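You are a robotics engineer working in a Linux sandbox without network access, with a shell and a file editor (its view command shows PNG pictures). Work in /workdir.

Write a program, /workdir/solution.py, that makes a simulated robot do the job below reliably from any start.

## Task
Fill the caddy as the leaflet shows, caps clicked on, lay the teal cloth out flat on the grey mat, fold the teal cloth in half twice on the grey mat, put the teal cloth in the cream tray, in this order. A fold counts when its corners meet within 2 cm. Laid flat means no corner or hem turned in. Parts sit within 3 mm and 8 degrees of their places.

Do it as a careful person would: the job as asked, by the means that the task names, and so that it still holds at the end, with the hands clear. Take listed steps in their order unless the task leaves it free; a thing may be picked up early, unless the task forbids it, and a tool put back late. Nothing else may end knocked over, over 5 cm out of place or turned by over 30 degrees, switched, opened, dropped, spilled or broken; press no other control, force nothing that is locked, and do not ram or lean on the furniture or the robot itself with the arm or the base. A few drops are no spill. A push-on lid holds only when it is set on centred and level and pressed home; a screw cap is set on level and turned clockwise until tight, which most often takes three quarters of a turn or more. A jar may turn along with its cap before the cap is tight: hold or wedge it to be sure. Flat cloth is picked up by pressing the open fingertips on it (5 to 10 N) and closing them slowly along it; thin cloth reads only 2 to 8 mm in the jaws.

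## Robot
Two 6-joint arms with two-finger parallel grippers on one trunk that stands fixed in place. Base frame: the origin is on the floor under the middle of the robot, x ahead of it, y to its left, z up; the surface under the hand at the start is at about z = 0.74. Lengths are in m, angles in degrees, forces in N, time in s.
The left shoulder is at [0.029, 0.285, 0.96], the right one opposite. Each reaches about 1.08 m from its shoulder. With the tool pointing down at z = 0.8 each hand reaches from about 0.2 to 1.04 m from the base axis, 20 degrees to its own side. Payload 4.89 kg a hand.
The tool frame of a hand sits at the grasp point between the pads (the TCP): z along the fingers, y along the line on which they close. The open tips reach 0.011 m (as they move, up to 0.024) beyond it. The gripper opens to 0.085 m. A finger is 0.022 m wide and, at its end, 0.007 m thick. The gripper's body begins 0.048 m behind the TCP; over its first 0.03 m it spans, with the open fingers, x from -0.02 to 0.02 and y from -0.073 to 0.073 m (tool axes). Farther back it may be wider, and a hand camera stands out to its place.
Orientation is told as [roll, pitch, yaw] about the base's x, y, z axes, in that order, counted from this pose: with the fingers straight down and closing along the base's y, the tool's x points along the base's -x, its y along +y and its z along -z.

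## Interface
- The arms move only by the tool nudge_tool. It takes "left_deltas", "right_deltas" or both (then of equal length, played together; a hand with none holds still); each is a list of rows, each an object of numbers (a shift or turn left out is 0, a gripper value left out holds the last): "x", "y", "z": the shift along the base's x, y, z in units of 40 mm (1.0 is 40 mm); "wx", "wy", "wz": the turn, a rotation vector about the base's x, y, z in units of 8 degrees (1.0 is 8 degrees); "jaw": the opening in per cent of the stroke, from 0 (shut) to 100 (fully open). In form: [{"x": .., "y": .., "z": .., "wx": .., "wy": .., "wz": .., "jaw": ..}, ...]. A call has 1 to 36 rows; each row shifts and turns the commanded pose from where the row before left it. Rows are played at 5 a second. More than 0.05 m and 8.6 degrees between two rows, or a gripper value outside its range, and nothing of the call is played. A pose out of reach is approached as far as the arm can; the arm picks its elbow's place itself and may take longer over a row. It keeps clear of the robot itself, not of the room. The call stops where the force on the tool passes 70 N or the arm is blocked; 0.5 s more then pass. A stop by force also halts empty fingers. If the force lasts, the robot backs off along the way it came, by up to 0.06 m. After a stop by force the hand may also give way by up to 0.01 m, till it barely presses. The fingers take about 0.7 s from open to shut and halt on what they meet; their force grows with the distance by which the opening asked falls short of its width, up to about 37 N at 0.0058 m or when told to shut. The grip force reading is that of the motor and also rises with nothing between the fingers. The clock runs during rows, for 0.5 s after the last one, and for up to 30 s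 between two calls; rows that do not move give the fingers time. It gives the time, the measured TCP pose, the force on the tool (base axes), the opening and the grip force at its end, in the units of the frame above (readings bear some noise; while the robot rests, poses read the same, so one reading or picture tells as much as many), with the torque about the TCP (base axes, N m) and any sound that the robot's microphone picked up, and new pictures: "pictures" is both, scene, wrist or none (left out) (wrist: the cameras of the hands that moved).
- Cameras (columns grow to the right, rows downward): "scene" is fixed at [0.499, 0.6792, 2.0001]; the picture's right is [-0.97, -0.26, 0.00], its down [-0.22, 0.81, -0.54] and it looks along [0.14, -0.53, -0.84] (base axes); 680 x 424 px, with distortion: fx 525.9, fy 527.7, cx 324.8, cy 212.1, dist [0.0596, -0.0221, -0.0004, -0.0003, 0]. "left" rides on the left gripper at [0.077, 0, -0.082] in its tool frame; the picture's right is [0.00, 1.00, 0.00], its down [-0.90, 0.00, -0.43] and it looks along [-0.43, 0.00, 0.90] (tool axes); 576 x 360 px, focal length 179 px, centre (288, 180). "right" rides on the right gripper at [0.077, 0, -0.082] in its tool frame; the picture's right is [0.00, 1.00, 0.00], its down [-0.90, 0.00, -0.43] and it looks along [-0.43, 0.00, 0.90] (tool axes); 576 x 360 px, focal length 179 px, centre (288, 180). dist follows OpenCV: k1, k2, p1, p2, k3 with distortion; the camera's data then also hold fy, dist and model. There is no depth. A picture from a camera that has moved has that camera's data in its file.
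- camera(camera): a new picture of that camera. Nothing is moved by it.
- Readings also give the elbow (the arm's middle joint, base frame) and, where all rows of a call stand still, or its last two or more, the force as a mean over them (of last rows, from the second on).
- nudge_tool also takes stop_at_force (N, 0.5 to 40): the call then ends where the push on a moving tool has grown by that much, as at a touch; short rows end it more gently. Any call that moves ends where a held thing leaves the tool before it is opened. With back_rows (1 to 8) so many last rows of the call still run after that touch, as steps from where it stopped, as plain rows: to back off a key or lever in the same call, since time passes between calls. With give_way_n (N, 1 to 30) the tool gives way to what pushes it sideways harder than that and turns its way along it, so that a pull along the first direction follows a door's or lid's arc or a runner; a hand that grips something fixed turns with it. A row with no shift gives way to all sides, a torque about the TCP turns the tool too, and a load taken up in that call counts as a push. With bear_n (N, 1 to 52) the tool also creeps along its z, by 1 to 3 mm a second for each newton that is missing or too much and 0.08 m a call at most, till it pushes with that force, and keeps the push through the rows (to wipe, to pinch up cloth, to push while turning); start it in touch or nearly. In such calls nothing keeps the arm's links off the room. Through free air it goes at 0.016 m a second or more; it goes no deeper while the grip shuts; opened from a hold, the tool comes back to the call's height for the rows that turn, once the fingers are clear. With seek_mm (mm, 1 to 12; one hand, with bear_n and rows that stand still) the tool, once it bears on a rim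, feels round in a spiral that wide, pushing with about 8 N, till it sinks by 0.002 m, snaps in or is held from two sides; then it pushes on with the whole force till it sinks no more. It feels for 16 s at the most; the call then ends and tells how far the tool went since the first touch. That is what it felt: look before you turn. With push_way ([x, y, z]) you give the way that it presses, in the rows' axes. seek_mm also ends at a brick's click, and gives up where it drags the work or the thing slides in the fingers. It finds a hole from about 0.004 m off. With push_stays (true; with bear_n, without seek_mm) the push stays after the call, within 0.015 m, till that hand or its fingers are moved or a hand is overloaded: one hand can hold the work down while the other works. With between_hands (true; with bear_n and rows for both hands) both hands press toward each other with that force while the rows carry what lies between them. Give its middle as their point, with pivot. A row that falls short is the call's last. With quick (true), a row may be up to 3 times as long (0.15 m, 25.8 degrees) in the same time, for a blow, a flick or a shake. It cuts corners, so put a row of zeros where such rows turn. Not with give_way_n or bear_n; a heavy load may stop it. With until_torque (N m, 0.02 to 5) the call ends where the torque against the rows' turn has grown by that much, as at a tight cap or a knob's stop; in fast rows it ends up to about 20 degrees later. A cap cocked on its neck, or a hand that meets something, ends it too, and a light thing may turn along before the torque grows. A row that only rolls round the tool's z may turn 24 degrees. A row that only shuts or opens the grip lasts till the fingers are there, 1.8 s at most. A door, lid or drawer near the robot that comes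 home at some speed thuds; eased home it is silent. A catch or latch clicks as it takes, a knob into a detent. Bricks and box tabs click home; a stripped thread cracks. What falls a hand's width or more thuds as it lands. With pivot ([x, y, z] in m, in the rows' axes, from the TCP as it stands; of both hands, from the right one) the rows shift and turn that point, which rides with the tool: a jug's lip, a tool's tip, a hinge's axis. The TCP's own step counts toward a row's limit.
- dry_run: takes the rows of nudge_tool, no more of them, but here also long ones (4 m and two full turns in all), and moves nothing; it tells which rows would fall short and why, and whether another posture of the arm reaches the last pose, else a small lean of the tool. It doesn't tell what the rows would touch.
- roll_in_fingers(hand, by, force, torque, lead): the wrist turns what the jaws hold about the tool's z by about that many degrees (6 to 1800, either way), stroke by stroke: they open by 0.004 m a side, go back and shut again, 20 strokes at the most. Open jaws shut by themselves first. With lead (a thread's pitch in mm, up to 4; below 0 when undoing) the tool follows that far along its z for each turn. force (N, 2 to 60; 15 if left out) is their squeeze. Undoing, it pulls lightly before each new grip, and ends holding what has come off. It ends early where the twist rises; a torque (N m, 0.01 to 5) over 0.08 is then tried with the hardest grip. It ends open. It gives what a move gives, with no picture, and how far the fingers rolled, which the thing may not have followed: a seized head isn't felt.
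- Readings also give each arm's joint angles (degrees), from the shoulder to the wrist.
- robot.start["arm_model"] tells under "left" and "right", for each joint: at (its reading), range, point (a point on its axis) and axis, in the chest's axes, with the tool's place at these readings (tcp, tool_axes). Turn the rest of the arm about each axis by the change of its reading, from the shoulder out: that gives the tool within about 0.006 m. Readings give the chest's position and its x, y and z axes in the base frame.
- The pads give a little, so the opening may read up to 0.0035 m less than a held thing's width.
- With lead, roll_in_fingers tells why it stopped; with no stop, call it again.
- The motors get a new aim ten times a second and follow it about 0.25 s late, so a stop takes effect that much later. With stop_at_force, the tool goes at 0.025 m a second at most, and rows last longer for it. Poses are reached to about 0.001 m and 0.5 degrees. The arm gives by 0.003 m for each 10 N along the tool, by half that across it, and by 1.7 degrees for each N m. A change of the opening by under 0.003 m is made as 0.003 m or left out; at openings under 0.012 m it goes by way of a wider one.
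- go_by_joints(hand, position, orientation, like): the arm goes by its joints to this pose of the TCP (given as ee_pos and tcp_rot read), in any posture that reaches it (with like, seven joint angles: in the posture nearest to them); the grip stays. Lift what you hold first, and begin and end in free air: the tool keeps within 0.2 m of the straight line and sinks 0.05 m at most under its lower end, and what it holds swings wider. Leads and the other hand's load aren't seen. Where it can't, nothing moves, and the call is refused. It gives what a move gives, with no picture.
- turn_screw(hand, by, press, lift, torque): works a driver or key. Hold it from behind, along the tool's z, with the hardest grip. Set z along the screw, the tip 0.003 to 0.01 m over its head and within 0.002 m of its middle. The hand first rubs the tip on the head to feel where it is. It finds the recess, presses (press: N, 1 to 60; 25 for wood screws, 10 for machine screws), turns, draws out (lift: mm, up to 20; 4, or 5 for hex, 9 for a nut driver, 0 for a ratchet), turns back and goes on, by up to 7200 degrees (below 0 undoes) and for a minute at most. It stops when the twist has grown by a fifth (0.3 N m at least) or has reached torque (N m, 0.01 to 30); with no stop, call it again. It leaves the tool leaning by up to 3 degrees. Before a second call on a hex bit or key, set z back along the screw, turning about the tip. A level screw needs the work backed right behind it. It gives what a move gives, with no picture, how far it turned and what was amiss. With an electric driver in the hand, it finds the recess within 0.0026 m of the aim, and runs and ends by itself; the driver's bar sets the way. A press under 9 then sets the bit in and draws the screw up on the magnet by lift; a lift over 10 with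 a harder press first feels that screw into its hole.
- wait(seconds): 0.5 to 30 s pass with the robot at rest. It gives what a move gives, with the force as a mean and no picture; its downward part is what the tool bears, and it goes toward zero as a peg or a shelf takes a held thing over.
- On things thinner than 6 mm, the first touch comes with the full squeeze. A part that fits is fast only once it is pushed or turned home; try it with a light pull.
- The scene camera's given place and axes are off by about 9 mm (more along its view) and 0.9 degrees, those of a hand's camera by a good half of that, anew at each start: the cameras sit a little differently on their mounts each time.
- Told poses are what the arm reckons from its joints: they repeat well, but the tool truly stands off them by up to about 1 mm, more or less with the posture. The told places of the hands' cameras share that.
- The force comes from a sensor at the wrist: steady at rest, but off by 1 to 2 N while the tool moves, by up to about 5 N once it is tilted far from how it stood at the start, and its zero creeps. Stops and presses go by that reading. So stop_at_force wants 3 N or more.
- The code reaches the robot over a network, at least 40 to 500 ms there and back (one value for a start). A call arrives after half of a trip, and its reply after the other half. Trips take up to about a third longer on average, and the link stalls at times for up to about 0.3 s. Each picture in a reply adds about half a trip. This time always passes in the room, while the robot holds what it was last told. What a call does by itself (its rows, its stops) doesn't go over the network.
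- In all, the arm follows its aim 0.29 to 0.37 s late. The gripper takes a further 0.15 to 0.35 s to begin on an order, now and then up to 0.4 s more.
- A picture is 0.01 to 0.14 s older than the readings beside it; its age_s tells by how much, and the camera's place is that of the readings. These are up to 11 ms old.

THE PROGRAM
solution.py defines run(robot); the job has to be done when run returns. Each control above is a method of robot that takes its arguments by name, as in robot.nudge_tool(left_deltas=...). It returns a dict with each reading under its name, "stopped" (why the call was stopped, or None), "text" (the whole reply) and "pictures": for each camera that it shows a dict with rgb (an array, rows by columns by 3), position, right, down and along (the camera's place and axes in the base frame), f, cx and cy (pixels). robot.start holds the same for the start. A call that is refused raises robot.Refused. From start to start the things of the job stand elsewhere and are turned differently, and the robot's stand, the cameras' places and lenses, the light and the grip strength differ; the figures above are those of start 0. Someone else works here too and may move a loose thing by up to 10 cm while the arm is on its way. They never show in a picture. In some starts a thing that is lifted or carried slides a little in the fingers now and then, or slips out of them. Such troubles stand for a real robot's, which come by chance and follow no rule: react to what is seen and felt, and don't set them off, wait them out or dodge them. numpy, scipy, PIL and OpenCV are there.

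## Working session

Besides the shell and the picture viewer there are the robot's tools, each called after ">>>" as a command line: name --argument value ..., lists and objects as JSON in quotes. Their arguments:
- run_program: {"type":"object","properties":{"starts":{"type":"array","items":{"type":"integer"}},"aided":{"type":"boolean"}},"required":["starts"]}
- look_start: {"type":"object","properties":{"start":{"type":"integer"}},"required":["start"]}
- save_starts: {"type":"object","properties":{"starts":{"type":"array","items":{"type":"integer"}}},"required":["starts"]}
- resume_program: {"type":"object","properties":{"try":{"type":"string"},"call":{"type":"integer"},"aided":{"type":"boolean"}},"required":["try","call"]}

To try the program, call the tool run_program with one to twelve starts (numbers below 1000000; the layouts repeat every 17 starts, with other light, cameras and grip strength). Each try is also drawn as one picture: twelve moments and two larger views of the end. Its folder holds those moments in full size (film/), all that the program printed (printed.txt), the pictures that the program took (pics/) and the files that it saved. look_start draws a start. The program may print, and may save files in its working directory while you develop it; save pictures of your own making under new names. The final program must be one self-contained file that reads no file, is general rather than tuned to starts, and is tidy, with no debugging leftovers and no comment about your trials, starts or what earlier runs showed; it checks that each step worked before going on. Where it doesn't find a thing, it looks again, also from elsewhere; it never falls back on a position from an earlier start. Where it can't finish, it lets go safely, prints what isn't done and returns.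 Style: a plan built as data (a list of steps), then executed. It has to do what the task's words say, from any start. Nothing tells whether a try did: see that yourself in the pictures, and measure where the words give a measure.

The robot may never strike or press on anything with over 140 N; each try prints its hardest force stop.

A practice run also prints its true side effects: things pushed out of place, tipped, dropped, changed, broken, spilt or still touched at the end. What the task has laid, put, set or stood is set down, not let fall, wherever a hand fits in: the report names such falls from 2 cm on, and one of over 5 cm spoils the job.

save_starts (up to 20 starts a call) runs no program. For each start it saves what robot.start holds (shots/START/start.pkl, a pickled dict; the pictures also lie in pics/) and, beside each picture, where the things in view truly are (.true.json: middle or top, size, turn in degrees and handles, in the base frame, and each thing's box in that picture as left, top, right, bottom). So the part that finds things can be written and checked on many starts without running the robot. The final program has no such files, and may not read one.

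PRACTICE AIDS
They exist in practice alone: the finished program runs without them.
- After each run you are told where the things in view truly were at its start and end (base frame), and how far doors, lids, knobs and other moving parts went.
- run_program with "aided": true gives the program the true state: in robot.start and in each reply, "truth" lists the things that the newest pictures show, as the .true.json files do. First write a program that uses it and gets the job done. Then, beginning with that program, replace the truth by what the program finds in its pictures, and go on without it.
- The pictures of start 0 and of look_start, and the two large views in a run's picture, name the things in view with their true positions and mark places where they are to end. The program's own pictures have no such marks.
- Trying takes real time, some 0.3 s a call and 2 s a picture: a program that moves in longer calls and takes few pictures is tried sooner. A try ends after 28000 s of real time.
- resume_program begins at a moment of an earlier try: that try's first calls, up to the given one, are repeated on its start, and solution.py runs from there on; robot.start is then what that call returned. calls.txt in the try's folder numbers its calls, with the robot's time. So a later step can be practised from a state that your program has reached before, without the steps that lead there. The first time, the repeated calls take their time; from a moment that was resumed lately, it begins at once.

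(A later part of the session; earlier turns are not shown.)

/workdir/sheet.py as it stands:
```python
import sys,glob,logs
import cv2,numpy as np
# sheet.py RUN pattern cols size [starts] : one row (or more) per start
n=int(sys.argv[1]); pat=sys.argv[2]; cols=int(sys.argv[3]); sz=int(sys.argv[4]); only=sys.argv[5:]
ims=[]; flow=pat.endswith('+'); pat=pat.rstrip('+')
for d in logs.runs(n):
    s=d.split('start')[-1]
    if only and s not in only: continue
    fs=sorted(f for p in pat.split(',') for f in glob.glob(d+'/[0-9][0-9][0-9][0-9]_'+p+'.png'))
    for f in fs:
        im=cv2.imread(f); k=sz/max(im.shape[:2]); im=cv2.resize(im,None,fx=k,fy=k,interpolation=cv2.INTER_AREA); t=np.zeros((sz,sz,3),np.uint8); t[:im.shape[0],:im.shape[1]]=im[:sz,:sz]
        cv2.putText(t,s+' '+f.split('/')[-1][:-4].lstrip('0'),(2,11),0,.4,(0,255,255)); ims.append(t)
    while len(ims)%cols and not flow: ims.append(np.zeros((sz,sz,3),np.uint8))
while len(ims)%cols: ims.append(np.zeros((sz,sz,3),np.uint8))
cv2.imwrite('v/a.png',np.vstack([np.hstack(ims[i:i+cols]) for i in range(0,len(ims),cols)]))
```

View /workdir/v/a.png

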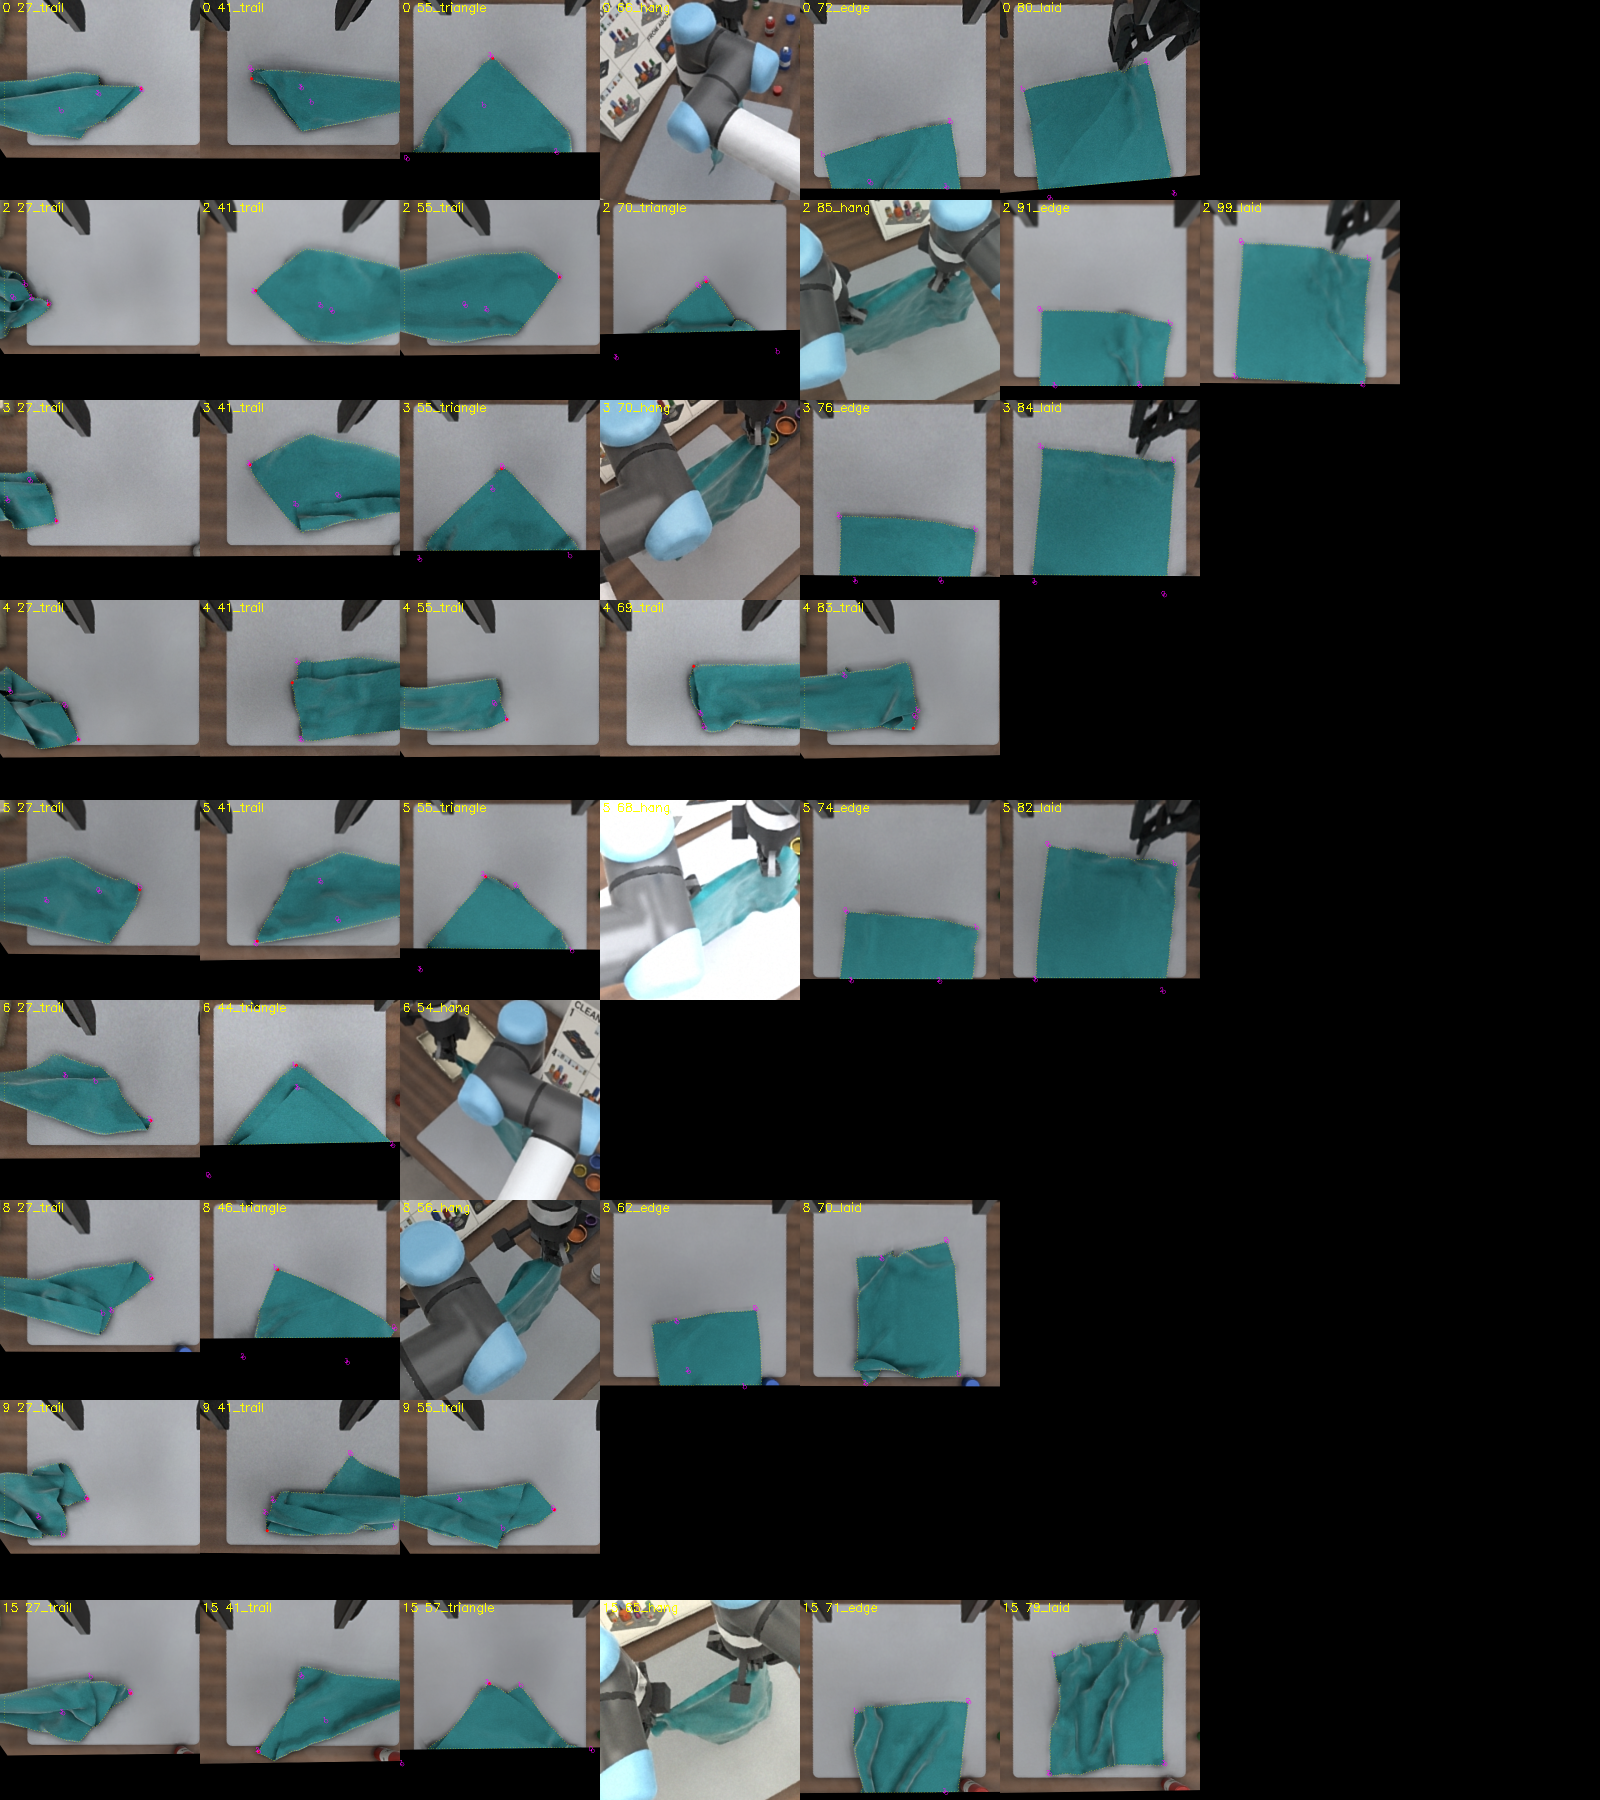

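```bash
cd /workdir; cat > calls.py <<'E'
import pickle,sys
def load(d):
    f=open(d+'/log.pkl','rb'); L=[]
    while True:
        try: L.append(pickle.load(f))
        except Exception: break
    return L
if __name__=='__main__':
    L=load('runs/'+sys.argv[1])
    for i in range(int(sys.argv[2]),int(sys.argv[3])+1):
        n,k,r=L[i]; s=f"{i} {r.get('time','')} {n[:5]} "
        for h in ('left','right'):
            if h+'_deltas' in k: s+=f"{h[0]}{len(k[h+'_deltas'])} {r[h+'_ee_pos']} {[round(a) for a in r[h+'_tcp_rot']]} F{r[h+'_contact_force']} m{r.get(h+'_mean force',[0,0,''])[2]} g{r[h+'_finger_gap']} {r[h+'_grasp_force']} "
        t=[x for x in r.get('truth',[]) if x['name']=='teal cloth']
        print(s,(r.get('stopped') or '')[:60],'REACH' if 'out of reach' in r['text'] else '',t[0]['own_corners'] if t else '')
E
python3 calls.py 025_start9 57 65; python3 calls.py 025_start3 57 66;  python3 calls.py 025_start6 53 60; python3 calls.py 025_start16 18 24; python3 calls.py 025_start1 20 25
```

```text
57 113.5 nudge r4 [0.6747, 0.0189, 0.7738] [0, 0, -4] F[-0.3, 0.9, 0.8] m g0.04 0.1    [[0.671, -0.025, 0.743], [0.631, 0.081, 0.76], [0.725, 0.332, 0.813], [0.692, 0.179, 0.748]]
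58 115.3 nudge r5 [0.6749, 0.0197, 0.7659] [0, 0, -4] F[-1.9, -0.4, 10.1] m5.24 g0.0408 1.1    [[0.671, -0.025, 0.743], [0.631, 0.081, 0.761], [0.725, 0.332, 0.813], [0.692, 0.179, 0.748]]
59 120.3 nudge r9 [0.6756, 0.0182, 0.7673] [0, 0, -4] F[-1.4, -5.0, 8.3] m8.2 g0.0 19.6    [[0.671, -0.011, 0.743], [0.633, 0.082, 0.76], [0.725, 0.332, 0.813], [0.693, 0.179, 0.747]]
60 121.3 nudge r4 [0.6752, 0.0192, 0.7786] [0, 0, -4] F[0.6, 0.9, -0.1] m-0.14 g0.0 19.3  stopped in row 4 (right hand): the held thing left the tool;  [[0.671, -0.016, 0.743], [0.633, 0.083, 0.76], [0.725, 0.332, 0.813], [0.693, 0.179, 0.747]]
61 123.0 nudge r1 [0.6747, 0.0281, 0.8014] [0, 0, -4] F[0.7, 0.2, -1.1] m g0.0564 0.1    [[0.671, -0.016, 0.743], [0.633, 0.083, 0.76], [0.725, 0.332, 0.813], [0.693, 0.179, 0.747]]
62 124.5 nudge r4 [0.6755, 0.0284, 0.7706] [0, 0, -4] F[-0.3, 0.3, 0.2] m g0.0564 0.0    [[0.671, -0.016, 0.743], [0.633, 0.083, 0.76], [0.725, 0.332, 0.813], [0.693, 0.179, 0.747]]
63 127.6 nudge r5 [0.6764, 0.0288, 0.7637] [0, 0, -4] F[-0.1, 1.0, 9.4] m6.87 g0.0552 2.5    [[0.672, -0.013, 0.742], [0.635, 0.083, 0.76], [0.725, 0.332, 0.813], [0.693, 0.179, 0.747]]
64 132.2 nudge r10 [0.6766, 0.03, 0.7679] [0, 0, -4] F[-0.1, 2.9, 8.9] m9.03 g0.0 16.6    [[0.676, 0.003, 0.743], [0.658, 0.07, 0.752], [0.725, 0.332, 0.813], [0.693, 0.179, 0.748]]
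65 133.3 nudge r4 [0.6753, 0.0274, 0.7785] [0, 0, -4] F[0.3, 0.4, -0.8] m-0.27 g0.0 16.4  stopped in row 4 (right hand): the held thing left the tool;  [[0.676, -0.017, 0.743], [0.661, 0.078, 0.752], [0.725, 0.332, 0.813], [0.693, 0.179, 0.747]]
57 117.6 nudge r3 [0.8367, -0.0432, 0.7744] [0, 0, 95] F[0.0, 0.2, 0.4] m g0.0404 0.0    [[0.885, -0.043, 0.743], [0.689, -0.191, 0.743], [0.835, -0.021, 0.743], [0.684, 0.135, 0.749]]
58 119.4 nudge r5 [0.8373, -0.0435, 0.7662] [0, 0, 95] F[-1.2, -0.4, 9.6] m4.95 g0.0408 1.1    [[0.886, -0.044, 0.743], [0.689, -0.191, 0.743], [0.835, -0.021, 0.743], [0.683, 0.135, 0.749]]
59 122.9 nudge r9 [0.8381, -0.0433, 0.7672] [0, 0, 95] F[-0.6, 1.2, 7.7] m7.93 g0.0 27.5    [[0.872, -0.049, 0.743], [0.688, -0.192, 0.743], [0.834, -0.021, 0.743], [0.683, 0.135, 0.749]]
60 124.0 nudge r4 [0.8371, -0.0436, 0.7781] [0, 0, 95] F[0.0, -0.6, 0.2] m0.28 g0.0 27.5  stopped in row 4 (right hand): the held thing left the tool;  [[0.877, -0.046, 0.743], [0.688, -0.192, 0.743], [0.834, -0.021, 0.744], [0.683, 0.135, 0.749]]
61 125.8 nudge r1 [0.8294, -0.0449, 0.8016] [0, 0, 95] F[0.0, -0.2, 0.2] m g0.0559 0.0    [[0.877, -0.046, 0.743], [0.688, -0.192, 0.743], [0.834, -0.021, 0.743], [0.683, 0.135, 0.749]]
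62 127.5 nudge r4 [0.8294, -0.0447, 0.7712] [0, 0, 95] F[-0.1, 0.2, 0.6] m g0.0559 0.1    [[0.877, -0.046, 0.743], [0.688, -0.192, 0.743], [0.834, -0.021, 0.743], [0.683, 0.135, 0.749]]
63 129.3 nudge r5 [0.8297, -0.0446, 0.7635] [0, 0, 95] F[-1.4, -1.2, 8.6] m4.42 g0.0564 1.9    [[0.878, -0.047, 0.743], [0.688, -0.192, 0.743], [0.834, -0.021, 0.744], [0.683, 0.135, 0.75]]
64 137.4 nudge r11 [0.8294, -0.0442, 0.7678] [0, 0, 95] F[-2.8, -0.4, 7.7] m8.34 g0.0024 13.2    [[0.856, -0.049, 0.743], [0.689, -0.192, 0.743], [0.834, -0.021, 0.743], [0.683, 0.135, 0.749]]
65 139.1 nudge r4 [0.8289, -0.0439, 0.7786] [0, 0, 95] F[-2.3, 1.4, 0.4] m0.39 g0.0024 13.2    [[0.86, -0.055, 0.743], [0.689, -0.192, 0.743], [0.834, -0.021, 0.746], [0.683, 0.135, 0.749]]
66 142.9 nudge l15 [0.8007, 0.0533, 1.0763] [3, -4, -62] F[-0.5, 0.3, -0.2] m0.53 g0.0019 33.7 r15 [0.8045, -0.1248, 1.0763] [0, 0, 50] F[-0.3, 0.7, 0.0] m0.43 g0.0024 12.8    [[0.798, -0.15, 1.023], [0.802, -0.177, 0.857], [0.778, 0.087, 0.817], [0.819, 0.07, 1.034]]
53 98.0 nudge l4 [0.8022, 0.1262, 1.0752] [0, 0, -62] F[-0.1, -1.3, 0.1] m-0.15 g0.0021 14.4 r4 [0.8029, -0.098, 1.0764] [0, 0, 49] F[0.1, 1.5, -0.7] m-0.64 g0.0023 35.0    [[0.802, 0.155, 1.064], [0.814, -0.101, 1.02], [0.781, -0.157, 0.827], [0.799, -0.102, 1.069]]
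54  camer    [[0.802, 0.155, 1.064], [0.814, -0.101, 1.02], [0.78, -0.157, 0.827], [0.799, -0.102, 1.069]]
55 103.0 nudge l21 [0.5669, 0.1196, 0.775] [0, 0, -63] F[0.4, -0.4, 0.7] m g0.0021 13.3 r21 [0.5671, -0.0926, 0.7761] [0, 0, 49] F[0.3, 0.0, -0.4] m g0.0023 34.9    [[0.563, 0.15, 0.763], [0.587, -0.102, 0.74], [0.768, -0.162, 0.752], [0.563, -0.097, 0.769]]
56 104.4 nudge l1 [0.5668, 0.1196, 0.7751] [0, 0, -63] F[0.1, -0.4, 0.7] m0.56 g0.0399 0.0 r1 [0.5671, -0.0926, 0.7762] [0, 0, 49] F[0.2, 0.1, -0.4] m-0.36 g0.0403 0.0    [[0.573, 0.144, 0.762], [0.566, -0.086, 0.636], [0.756, -0.164, 0.748], [0.593, -0.107, 0.651]]
57 105.6 nudge l3 [0.5666, 0.1203, 0.8354] [0, 0, -63] F[0.1, 0.1, -0.4] m g0.0399 0.0 r3 [0.5667, -0.0929, 0.836] [0, 0, 49] F[0.4, -0.1, -0.5] m g0.0403 0.0    [[0.632, 0.068, 0.537], [0.59, -0.153, 0.611], [0.74, -0.134, 0.748], [0.604, -0.148, 0.64]]
58 108.5 nudge l11 [0.712, 0.3446, 0.9498] [0, 0, 0] F[-0.3, 0.0, -0.1] m g0.0853 0.1 r11 [0.714, -0.3166, 0.9499] [1, 0, 0] F[0.4, 0.3, 0.3] m g0.0853 0.0    [[0.57, -0.008, 0.001], [0.524, -0.224, 0.015], [0.528, -0.316, 0.007], [0.556, -0.239, 0.001]]
59 111.1 nudge l10 [0.8129, 0.0135, 0.9802] [0, 0, 0] F[0.2, -0.4, 0.4] m g0.0853 0.1    [[0.57, -0.008, 0.001], [0.524, -0.224, 0.015], [0.528, -0.316, 0.007], [0.556, -0.239, 0.001]]
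60  camer    [[0.57, -0.008, 0.001], [0.524, -0.224, 0.015], [0.528, -0.316, 0.007], [0.556, -0.239, 0.001]]
18 22.1 nudge l11 [0.3397, 0.3899, 0.8031] [0, 0, 70] F[0.2, -0.1, 0.3] m g0.04 0.1    [[0.3, 0.419, 0.748], [0.362, 0.371, 0.741], [0.435, 0.283, 0.745], [0.292, 0.362, 0.743]]
19 23.5 nudge l3 [0.3394, 0.3907, 0.774] [0, 0, 70] F[-0.1, -0.2, 0.4] m g0.04 0.1    [[0.297, 0.416, 0.745], [0.363, 0.371, 0.741], [0.436, 0.282, 0.745], [0.291, 0.355, 0.741]]
20 25.3 nudge l5 [0.3401, 0.3912, 0.7666] [0, 0, 70] F[-1.0, -0.8, 8.3] m3.8 g0.0403 0.9    [[0.298, 0.417, 0.744], [0.365, 0.372, 0.741], [0.439, 0.28, 0.745], [0.292, 0.352, 0.741]]
21 28.5 nudge l9 [0.3401, 0.3909, 0.7697] [0, 0, 70] F[-0.1, 1.7, 7.2] m9.65 g0.0007 38.4    [[0.312, 0.397, 0.757], [0.362, 0.373, 0.741], [0.442, 0.28, 0.745], [0.29, 0.357, 0.741]]
22 30.0 nudge l4 [0.3394, 0.3907, 0.7835] [0, 0, 70] F[0.1, -0.2, -0.1] m-0.07 g0.0007 38.5    [[0.305, 0.408, 0.759], [0.363, 0.373, 0.741], [0.443, 0.28, 0.745], [0.289, 0.357, 0.742]]
23 31.2 nudge r2 [0.3627, -0.315, 0.9499] [0, 0, 0] F[-0.1, -0.4, 0.1] m g0.0851 0.1    [[0.305, 0.408, 0.76], [0.363, 0.373, 0.741], [0.443, 0.28, 0.745], [0.289, 0.357, 0.742]]
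24 36.2 nudge l21 [0.3921, -0.0951, 1.1754] [0, 0, 70] F[0.1, -0.1, -0.6] m0.19 g0.0004 38.4    [[0.375, -0.059, 1.12], [0.404, -0.054, 0.897], [0.428, -0.068, 0.804], [0.349, -0.121, 0.919]]
20 31.4 nudge l5 [0.8189, 0.1622, 0.7642] [0, 0, -99] F[-2.1, 1.1, 11.6] m4.69 g0.0409 2.2    [[0.712, 0.308, 0.768], [0.773, 0.249, 0.741], [0.872, 0.157, 0.742], [0.731, 0.285, 0.782]]
21 39.5 nudge l9 [0.8189, 0.162, 0.7658] [0, 0, -99] F[-1.7, 0.7, 8.4] m8.18 g0.0012 42.8    [[0.705, 0.298, 0.763], [0.773, 0.249, 0.741], [0.848, 0.151, 0.752], [0.726, 0.278, 0.779]]
22 41.2 nudge l4 [0.8186, 0.1619, 0.7782] [0, 0, -99] F[0.1, 0.1, 0.8] m0.54 g0.0012 42.9    [[0.705, 0.298, 0.761], [0.773, 0.249, 0.741], [0.851, 0.152, 0.749], [0.725, 0.278, 0.777]]
23 42.5 nudge r2 [0.7609, -0.4155, 0.9506] [0, 0, 0] F[0.2, 0.0, 0.4] m g0.0853 0.0    [[0.705, 0.298, 0.761], [0.773, 0.249, 0.741], [0.851, 0.152, 0.749], [0.725, 0.278, 0.777]]
24 47.1 nudge l18 [0.7804, -0.1868, 1.1744] [31, -17, -104] F[-0.4, 0.1, 0.0] m0.63 g0.0009 41.6    [[0.84, -0.143, 0.789], [0.801, -0.233, 0.92], [0.823, -0.226, 1.143], [0.793, -0.211, 0.888]]
25 51.7 nudge l18 [0.7928, 0.1635, 0.8362] [0, 0, -99] F[0.0, 0.2, 0.2] m g0.0003 39.7    [[0.896, -0.164, 0.747], [0.718, -0.061, 0.743], [0.832, 0.13, 0.816], [0.778, -0.079, 0.751]]
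```

```bash
cd /workdir; python3 sheet.py 25 'heap+' 6 260; python3 calls.py 025_start3 79 83 | cut -c1-330
```

```text
79 169.3 nudge l4 [0.7252, 0.0391, 0.7638] [0, 0, -6] F[-0.2, 0.3, 0.8] m g0.0701 0.0 r4 [0.7089, -0.1368, 0.7635] [0, 0, -6] F[-0.2, -0.1, 0.6] m g0.0701 0.1    [[0.588, -0.169, 0.606], [0.747, -0.198, 0.752], [0.775, 0.093, 0.752], [0.6, 0.095, 0.632]]
80 171.2 nudge l5 [0.7255, 0.0388, 0.7595] [0, 0, -6] F[-2.4, 1.4, 8.6] m6.54 g0.0708 1.8 r5 [0.7087, -0.1364, 0.7591] [0, 0, -6] F[-1.6, 0.2, 9.1] m6.96 g0.0708 2.5    [[0.589, -0.169, 0.606], [0.746, -0.198, 0.753], [0.775, 0.093, 0.752], [0.599, 0.095, 0.632]]
81 175.2 nudge l16 [0.8737, 0.038, 0.7593] [0, 0, -6] F[-6.3, -0.3, 8.7] m g0.0712 2.3 r16 [0.8565, -0.1363, 0.7592] [0, 0, -6] F[-7.0, -0.2, 9.1] m g0.0708 2.9    [[0.604, -0.178, 0.743], [0.893, -0.193, 0.753], [0.922, 0.089, 0.752], [0.629, 0.107, 0.741]]
82 176.5 nudge l13 [0.8752, 0.0387, 0.8485] [-1, -2, -6] F[0.0, 0.1, 0.0] m g0.0701 0.1 r13 [0.8581, -0.1363, 0.8492] [0, 0, -6] F[-0.4, 0.0, -0.2] m g0.0701 0.0  stopped in row 3 (left hand): the held thing left the tool;   [[0.604, -0.178, 0.744], [0.894, -0.194, 0.752], [0.923, 0.089, 0.752], [0.63, 0.107, 0.741]]
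83 178.8 nudge l7 [0.8125, -0.0355, 0.9808] [-2, -4, 0] F[0.2, 0.2, 0.4] m g0.0852 0.1    [[0.604, -0.178, 0.744], [0.894, -0.194, 0.752], [0.923, 0.089, 0.752], [0.63, 0.107, 0.741]]
```

View /workdir/v/a.png

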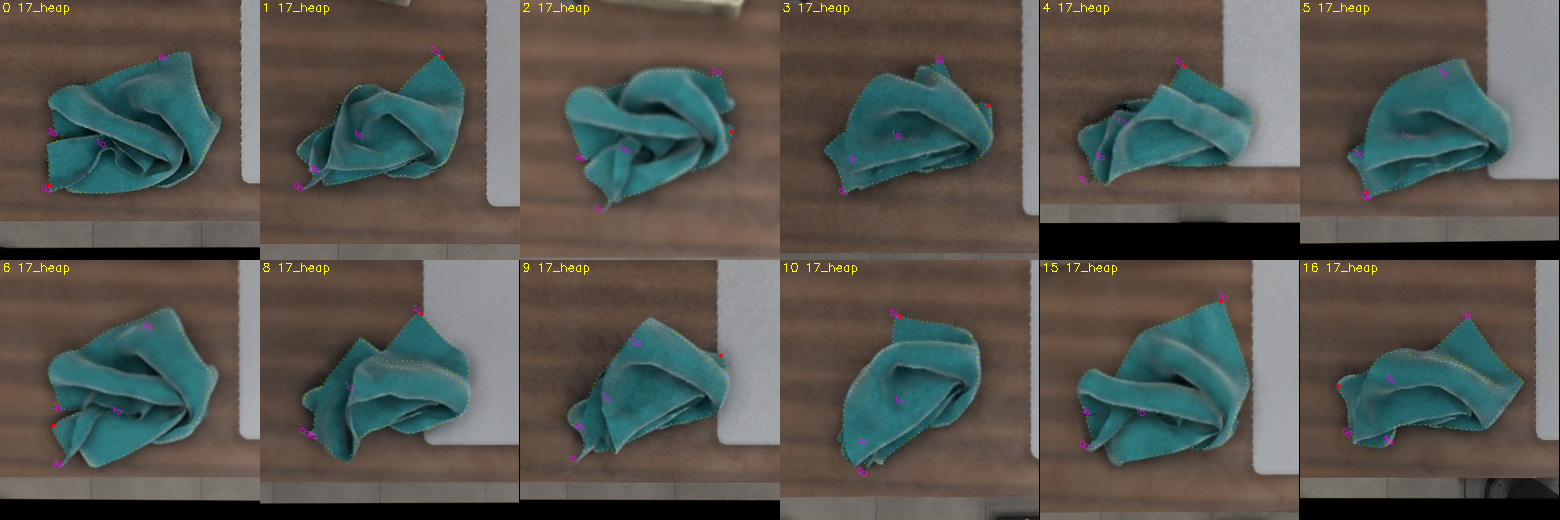

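```bash
cd /workdir; python3 calls.py 025_start3 71 74 | sed -E 's/F\[[^]]*\]//g'; python3 calls.py 025_start2 86 89 | sed -E 's/F\[[^]]*\]//g'
```

```text
71 153.3 nudge l21 [0.5677, 0.0618, 0.777] [0, 0, -62]  m g0.0019 33.7 r21 [0.5685, -0.1328, 0.7758] [0, 0, 50]  m g0.0024 12.8    [[0.583, -0.164, 0.741], [0.747, -0.198, 0.753], [0.776, 0.093, 0.752], [0.587, 0.081, 0.747]]
72 155.0 nudge l1 [0.5675, 0.0617, 0.777] [0, 0, -62]  m0.47 g0.04 0.1 r1 [0.5682, -0.1328, 0.7756] [0, 0, 50]  m0.37 g0.0404 0.0    [[0.589, -0.169, 0.605], [0.747, -0.198, 0.752], [0.775, 0.093, 0.752], [0.604, 0.095, 0.632]]
73 156.5 nudge l3 [0.5677, 0.0618, 0.8362] [0, 0, -62]  m g0.04 0.1 r3 [0.5677, -0.1327, 0.835] [0, 0, 50]  m g0.0404 0.1    [[0.594, -0.169, 0.606], [0.747, -0.198, 0.752], [0.775, 0.093, 0.752], [0.6, 0.095, 0.632]]
74 159.5 nudge l11 [0.7138, 0.2942, 0.9505] [0, 0, 0]  m g0.0852 0.0 r11 [0.7142, -0.3657, 0.95] [0, 0, 0]  m g0.0848 0.1    [[0.589, -0.169, 0.606], [0.747, -0.198, 0.752], [0.775, 0.093, 0.752], [0.598, 0.095, 0.632]]
86 182.0 nudge l21 [0.5674, 0.1615, 0.7759] [0, 0, -46]  m g0.0019 35.2 r21 [0.5673, -0.0318, 0.7757] [0, 0, 40]  m g0.0026 29.6    [[0.789, 0.193, 0.746], [0.76, -0.091, 0.743], [0.574, -0.052, 0.743], [0.588, 0.174, 0.74]]
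87 183.6 nudge l1 [0.5673, 0.1614, 0.7759] [0, 0, -46]  m0.55 g0.04 0.1 r1 [0.5674, -0.0318, 0.7758] [0, 0, 40]  m-0.13 g0.0403 0.1    [[0.789, 0.193, 0.746], [0.76, -0.091, 0.743], [0.578, -0.057, 0.626], [0.572, 0.192, 0.643]]
88 185.0 nudge l3 [0.5674, 0.1615, 0.8356] [0, 0, -46]  m g0.04 0.0 r3 [0.5675, -0.0324, 0.8354] [0, 0, 40]  m g0.0403 0.0    [[0.789, 0.193, 0.746], [0.76, -0.091, 0.743], [0.577, -0.058, 0.627], [0.59, 0.193, 0.64]]
89 187.9 nudge l10 [0.7137, 0.3948, 0.9506] [0, 0, 0]  m g0.0851 0.1 r10 [0.7133, -0.2652, 0.9498] [0, 0, 0]  m g0.0851 0.0    [[0.789, 0.193, 0.746], [0.76, -0.091, 0.743], [0.582, -0.059, 0.626], [0.586, 0.193, 0.64]]
```

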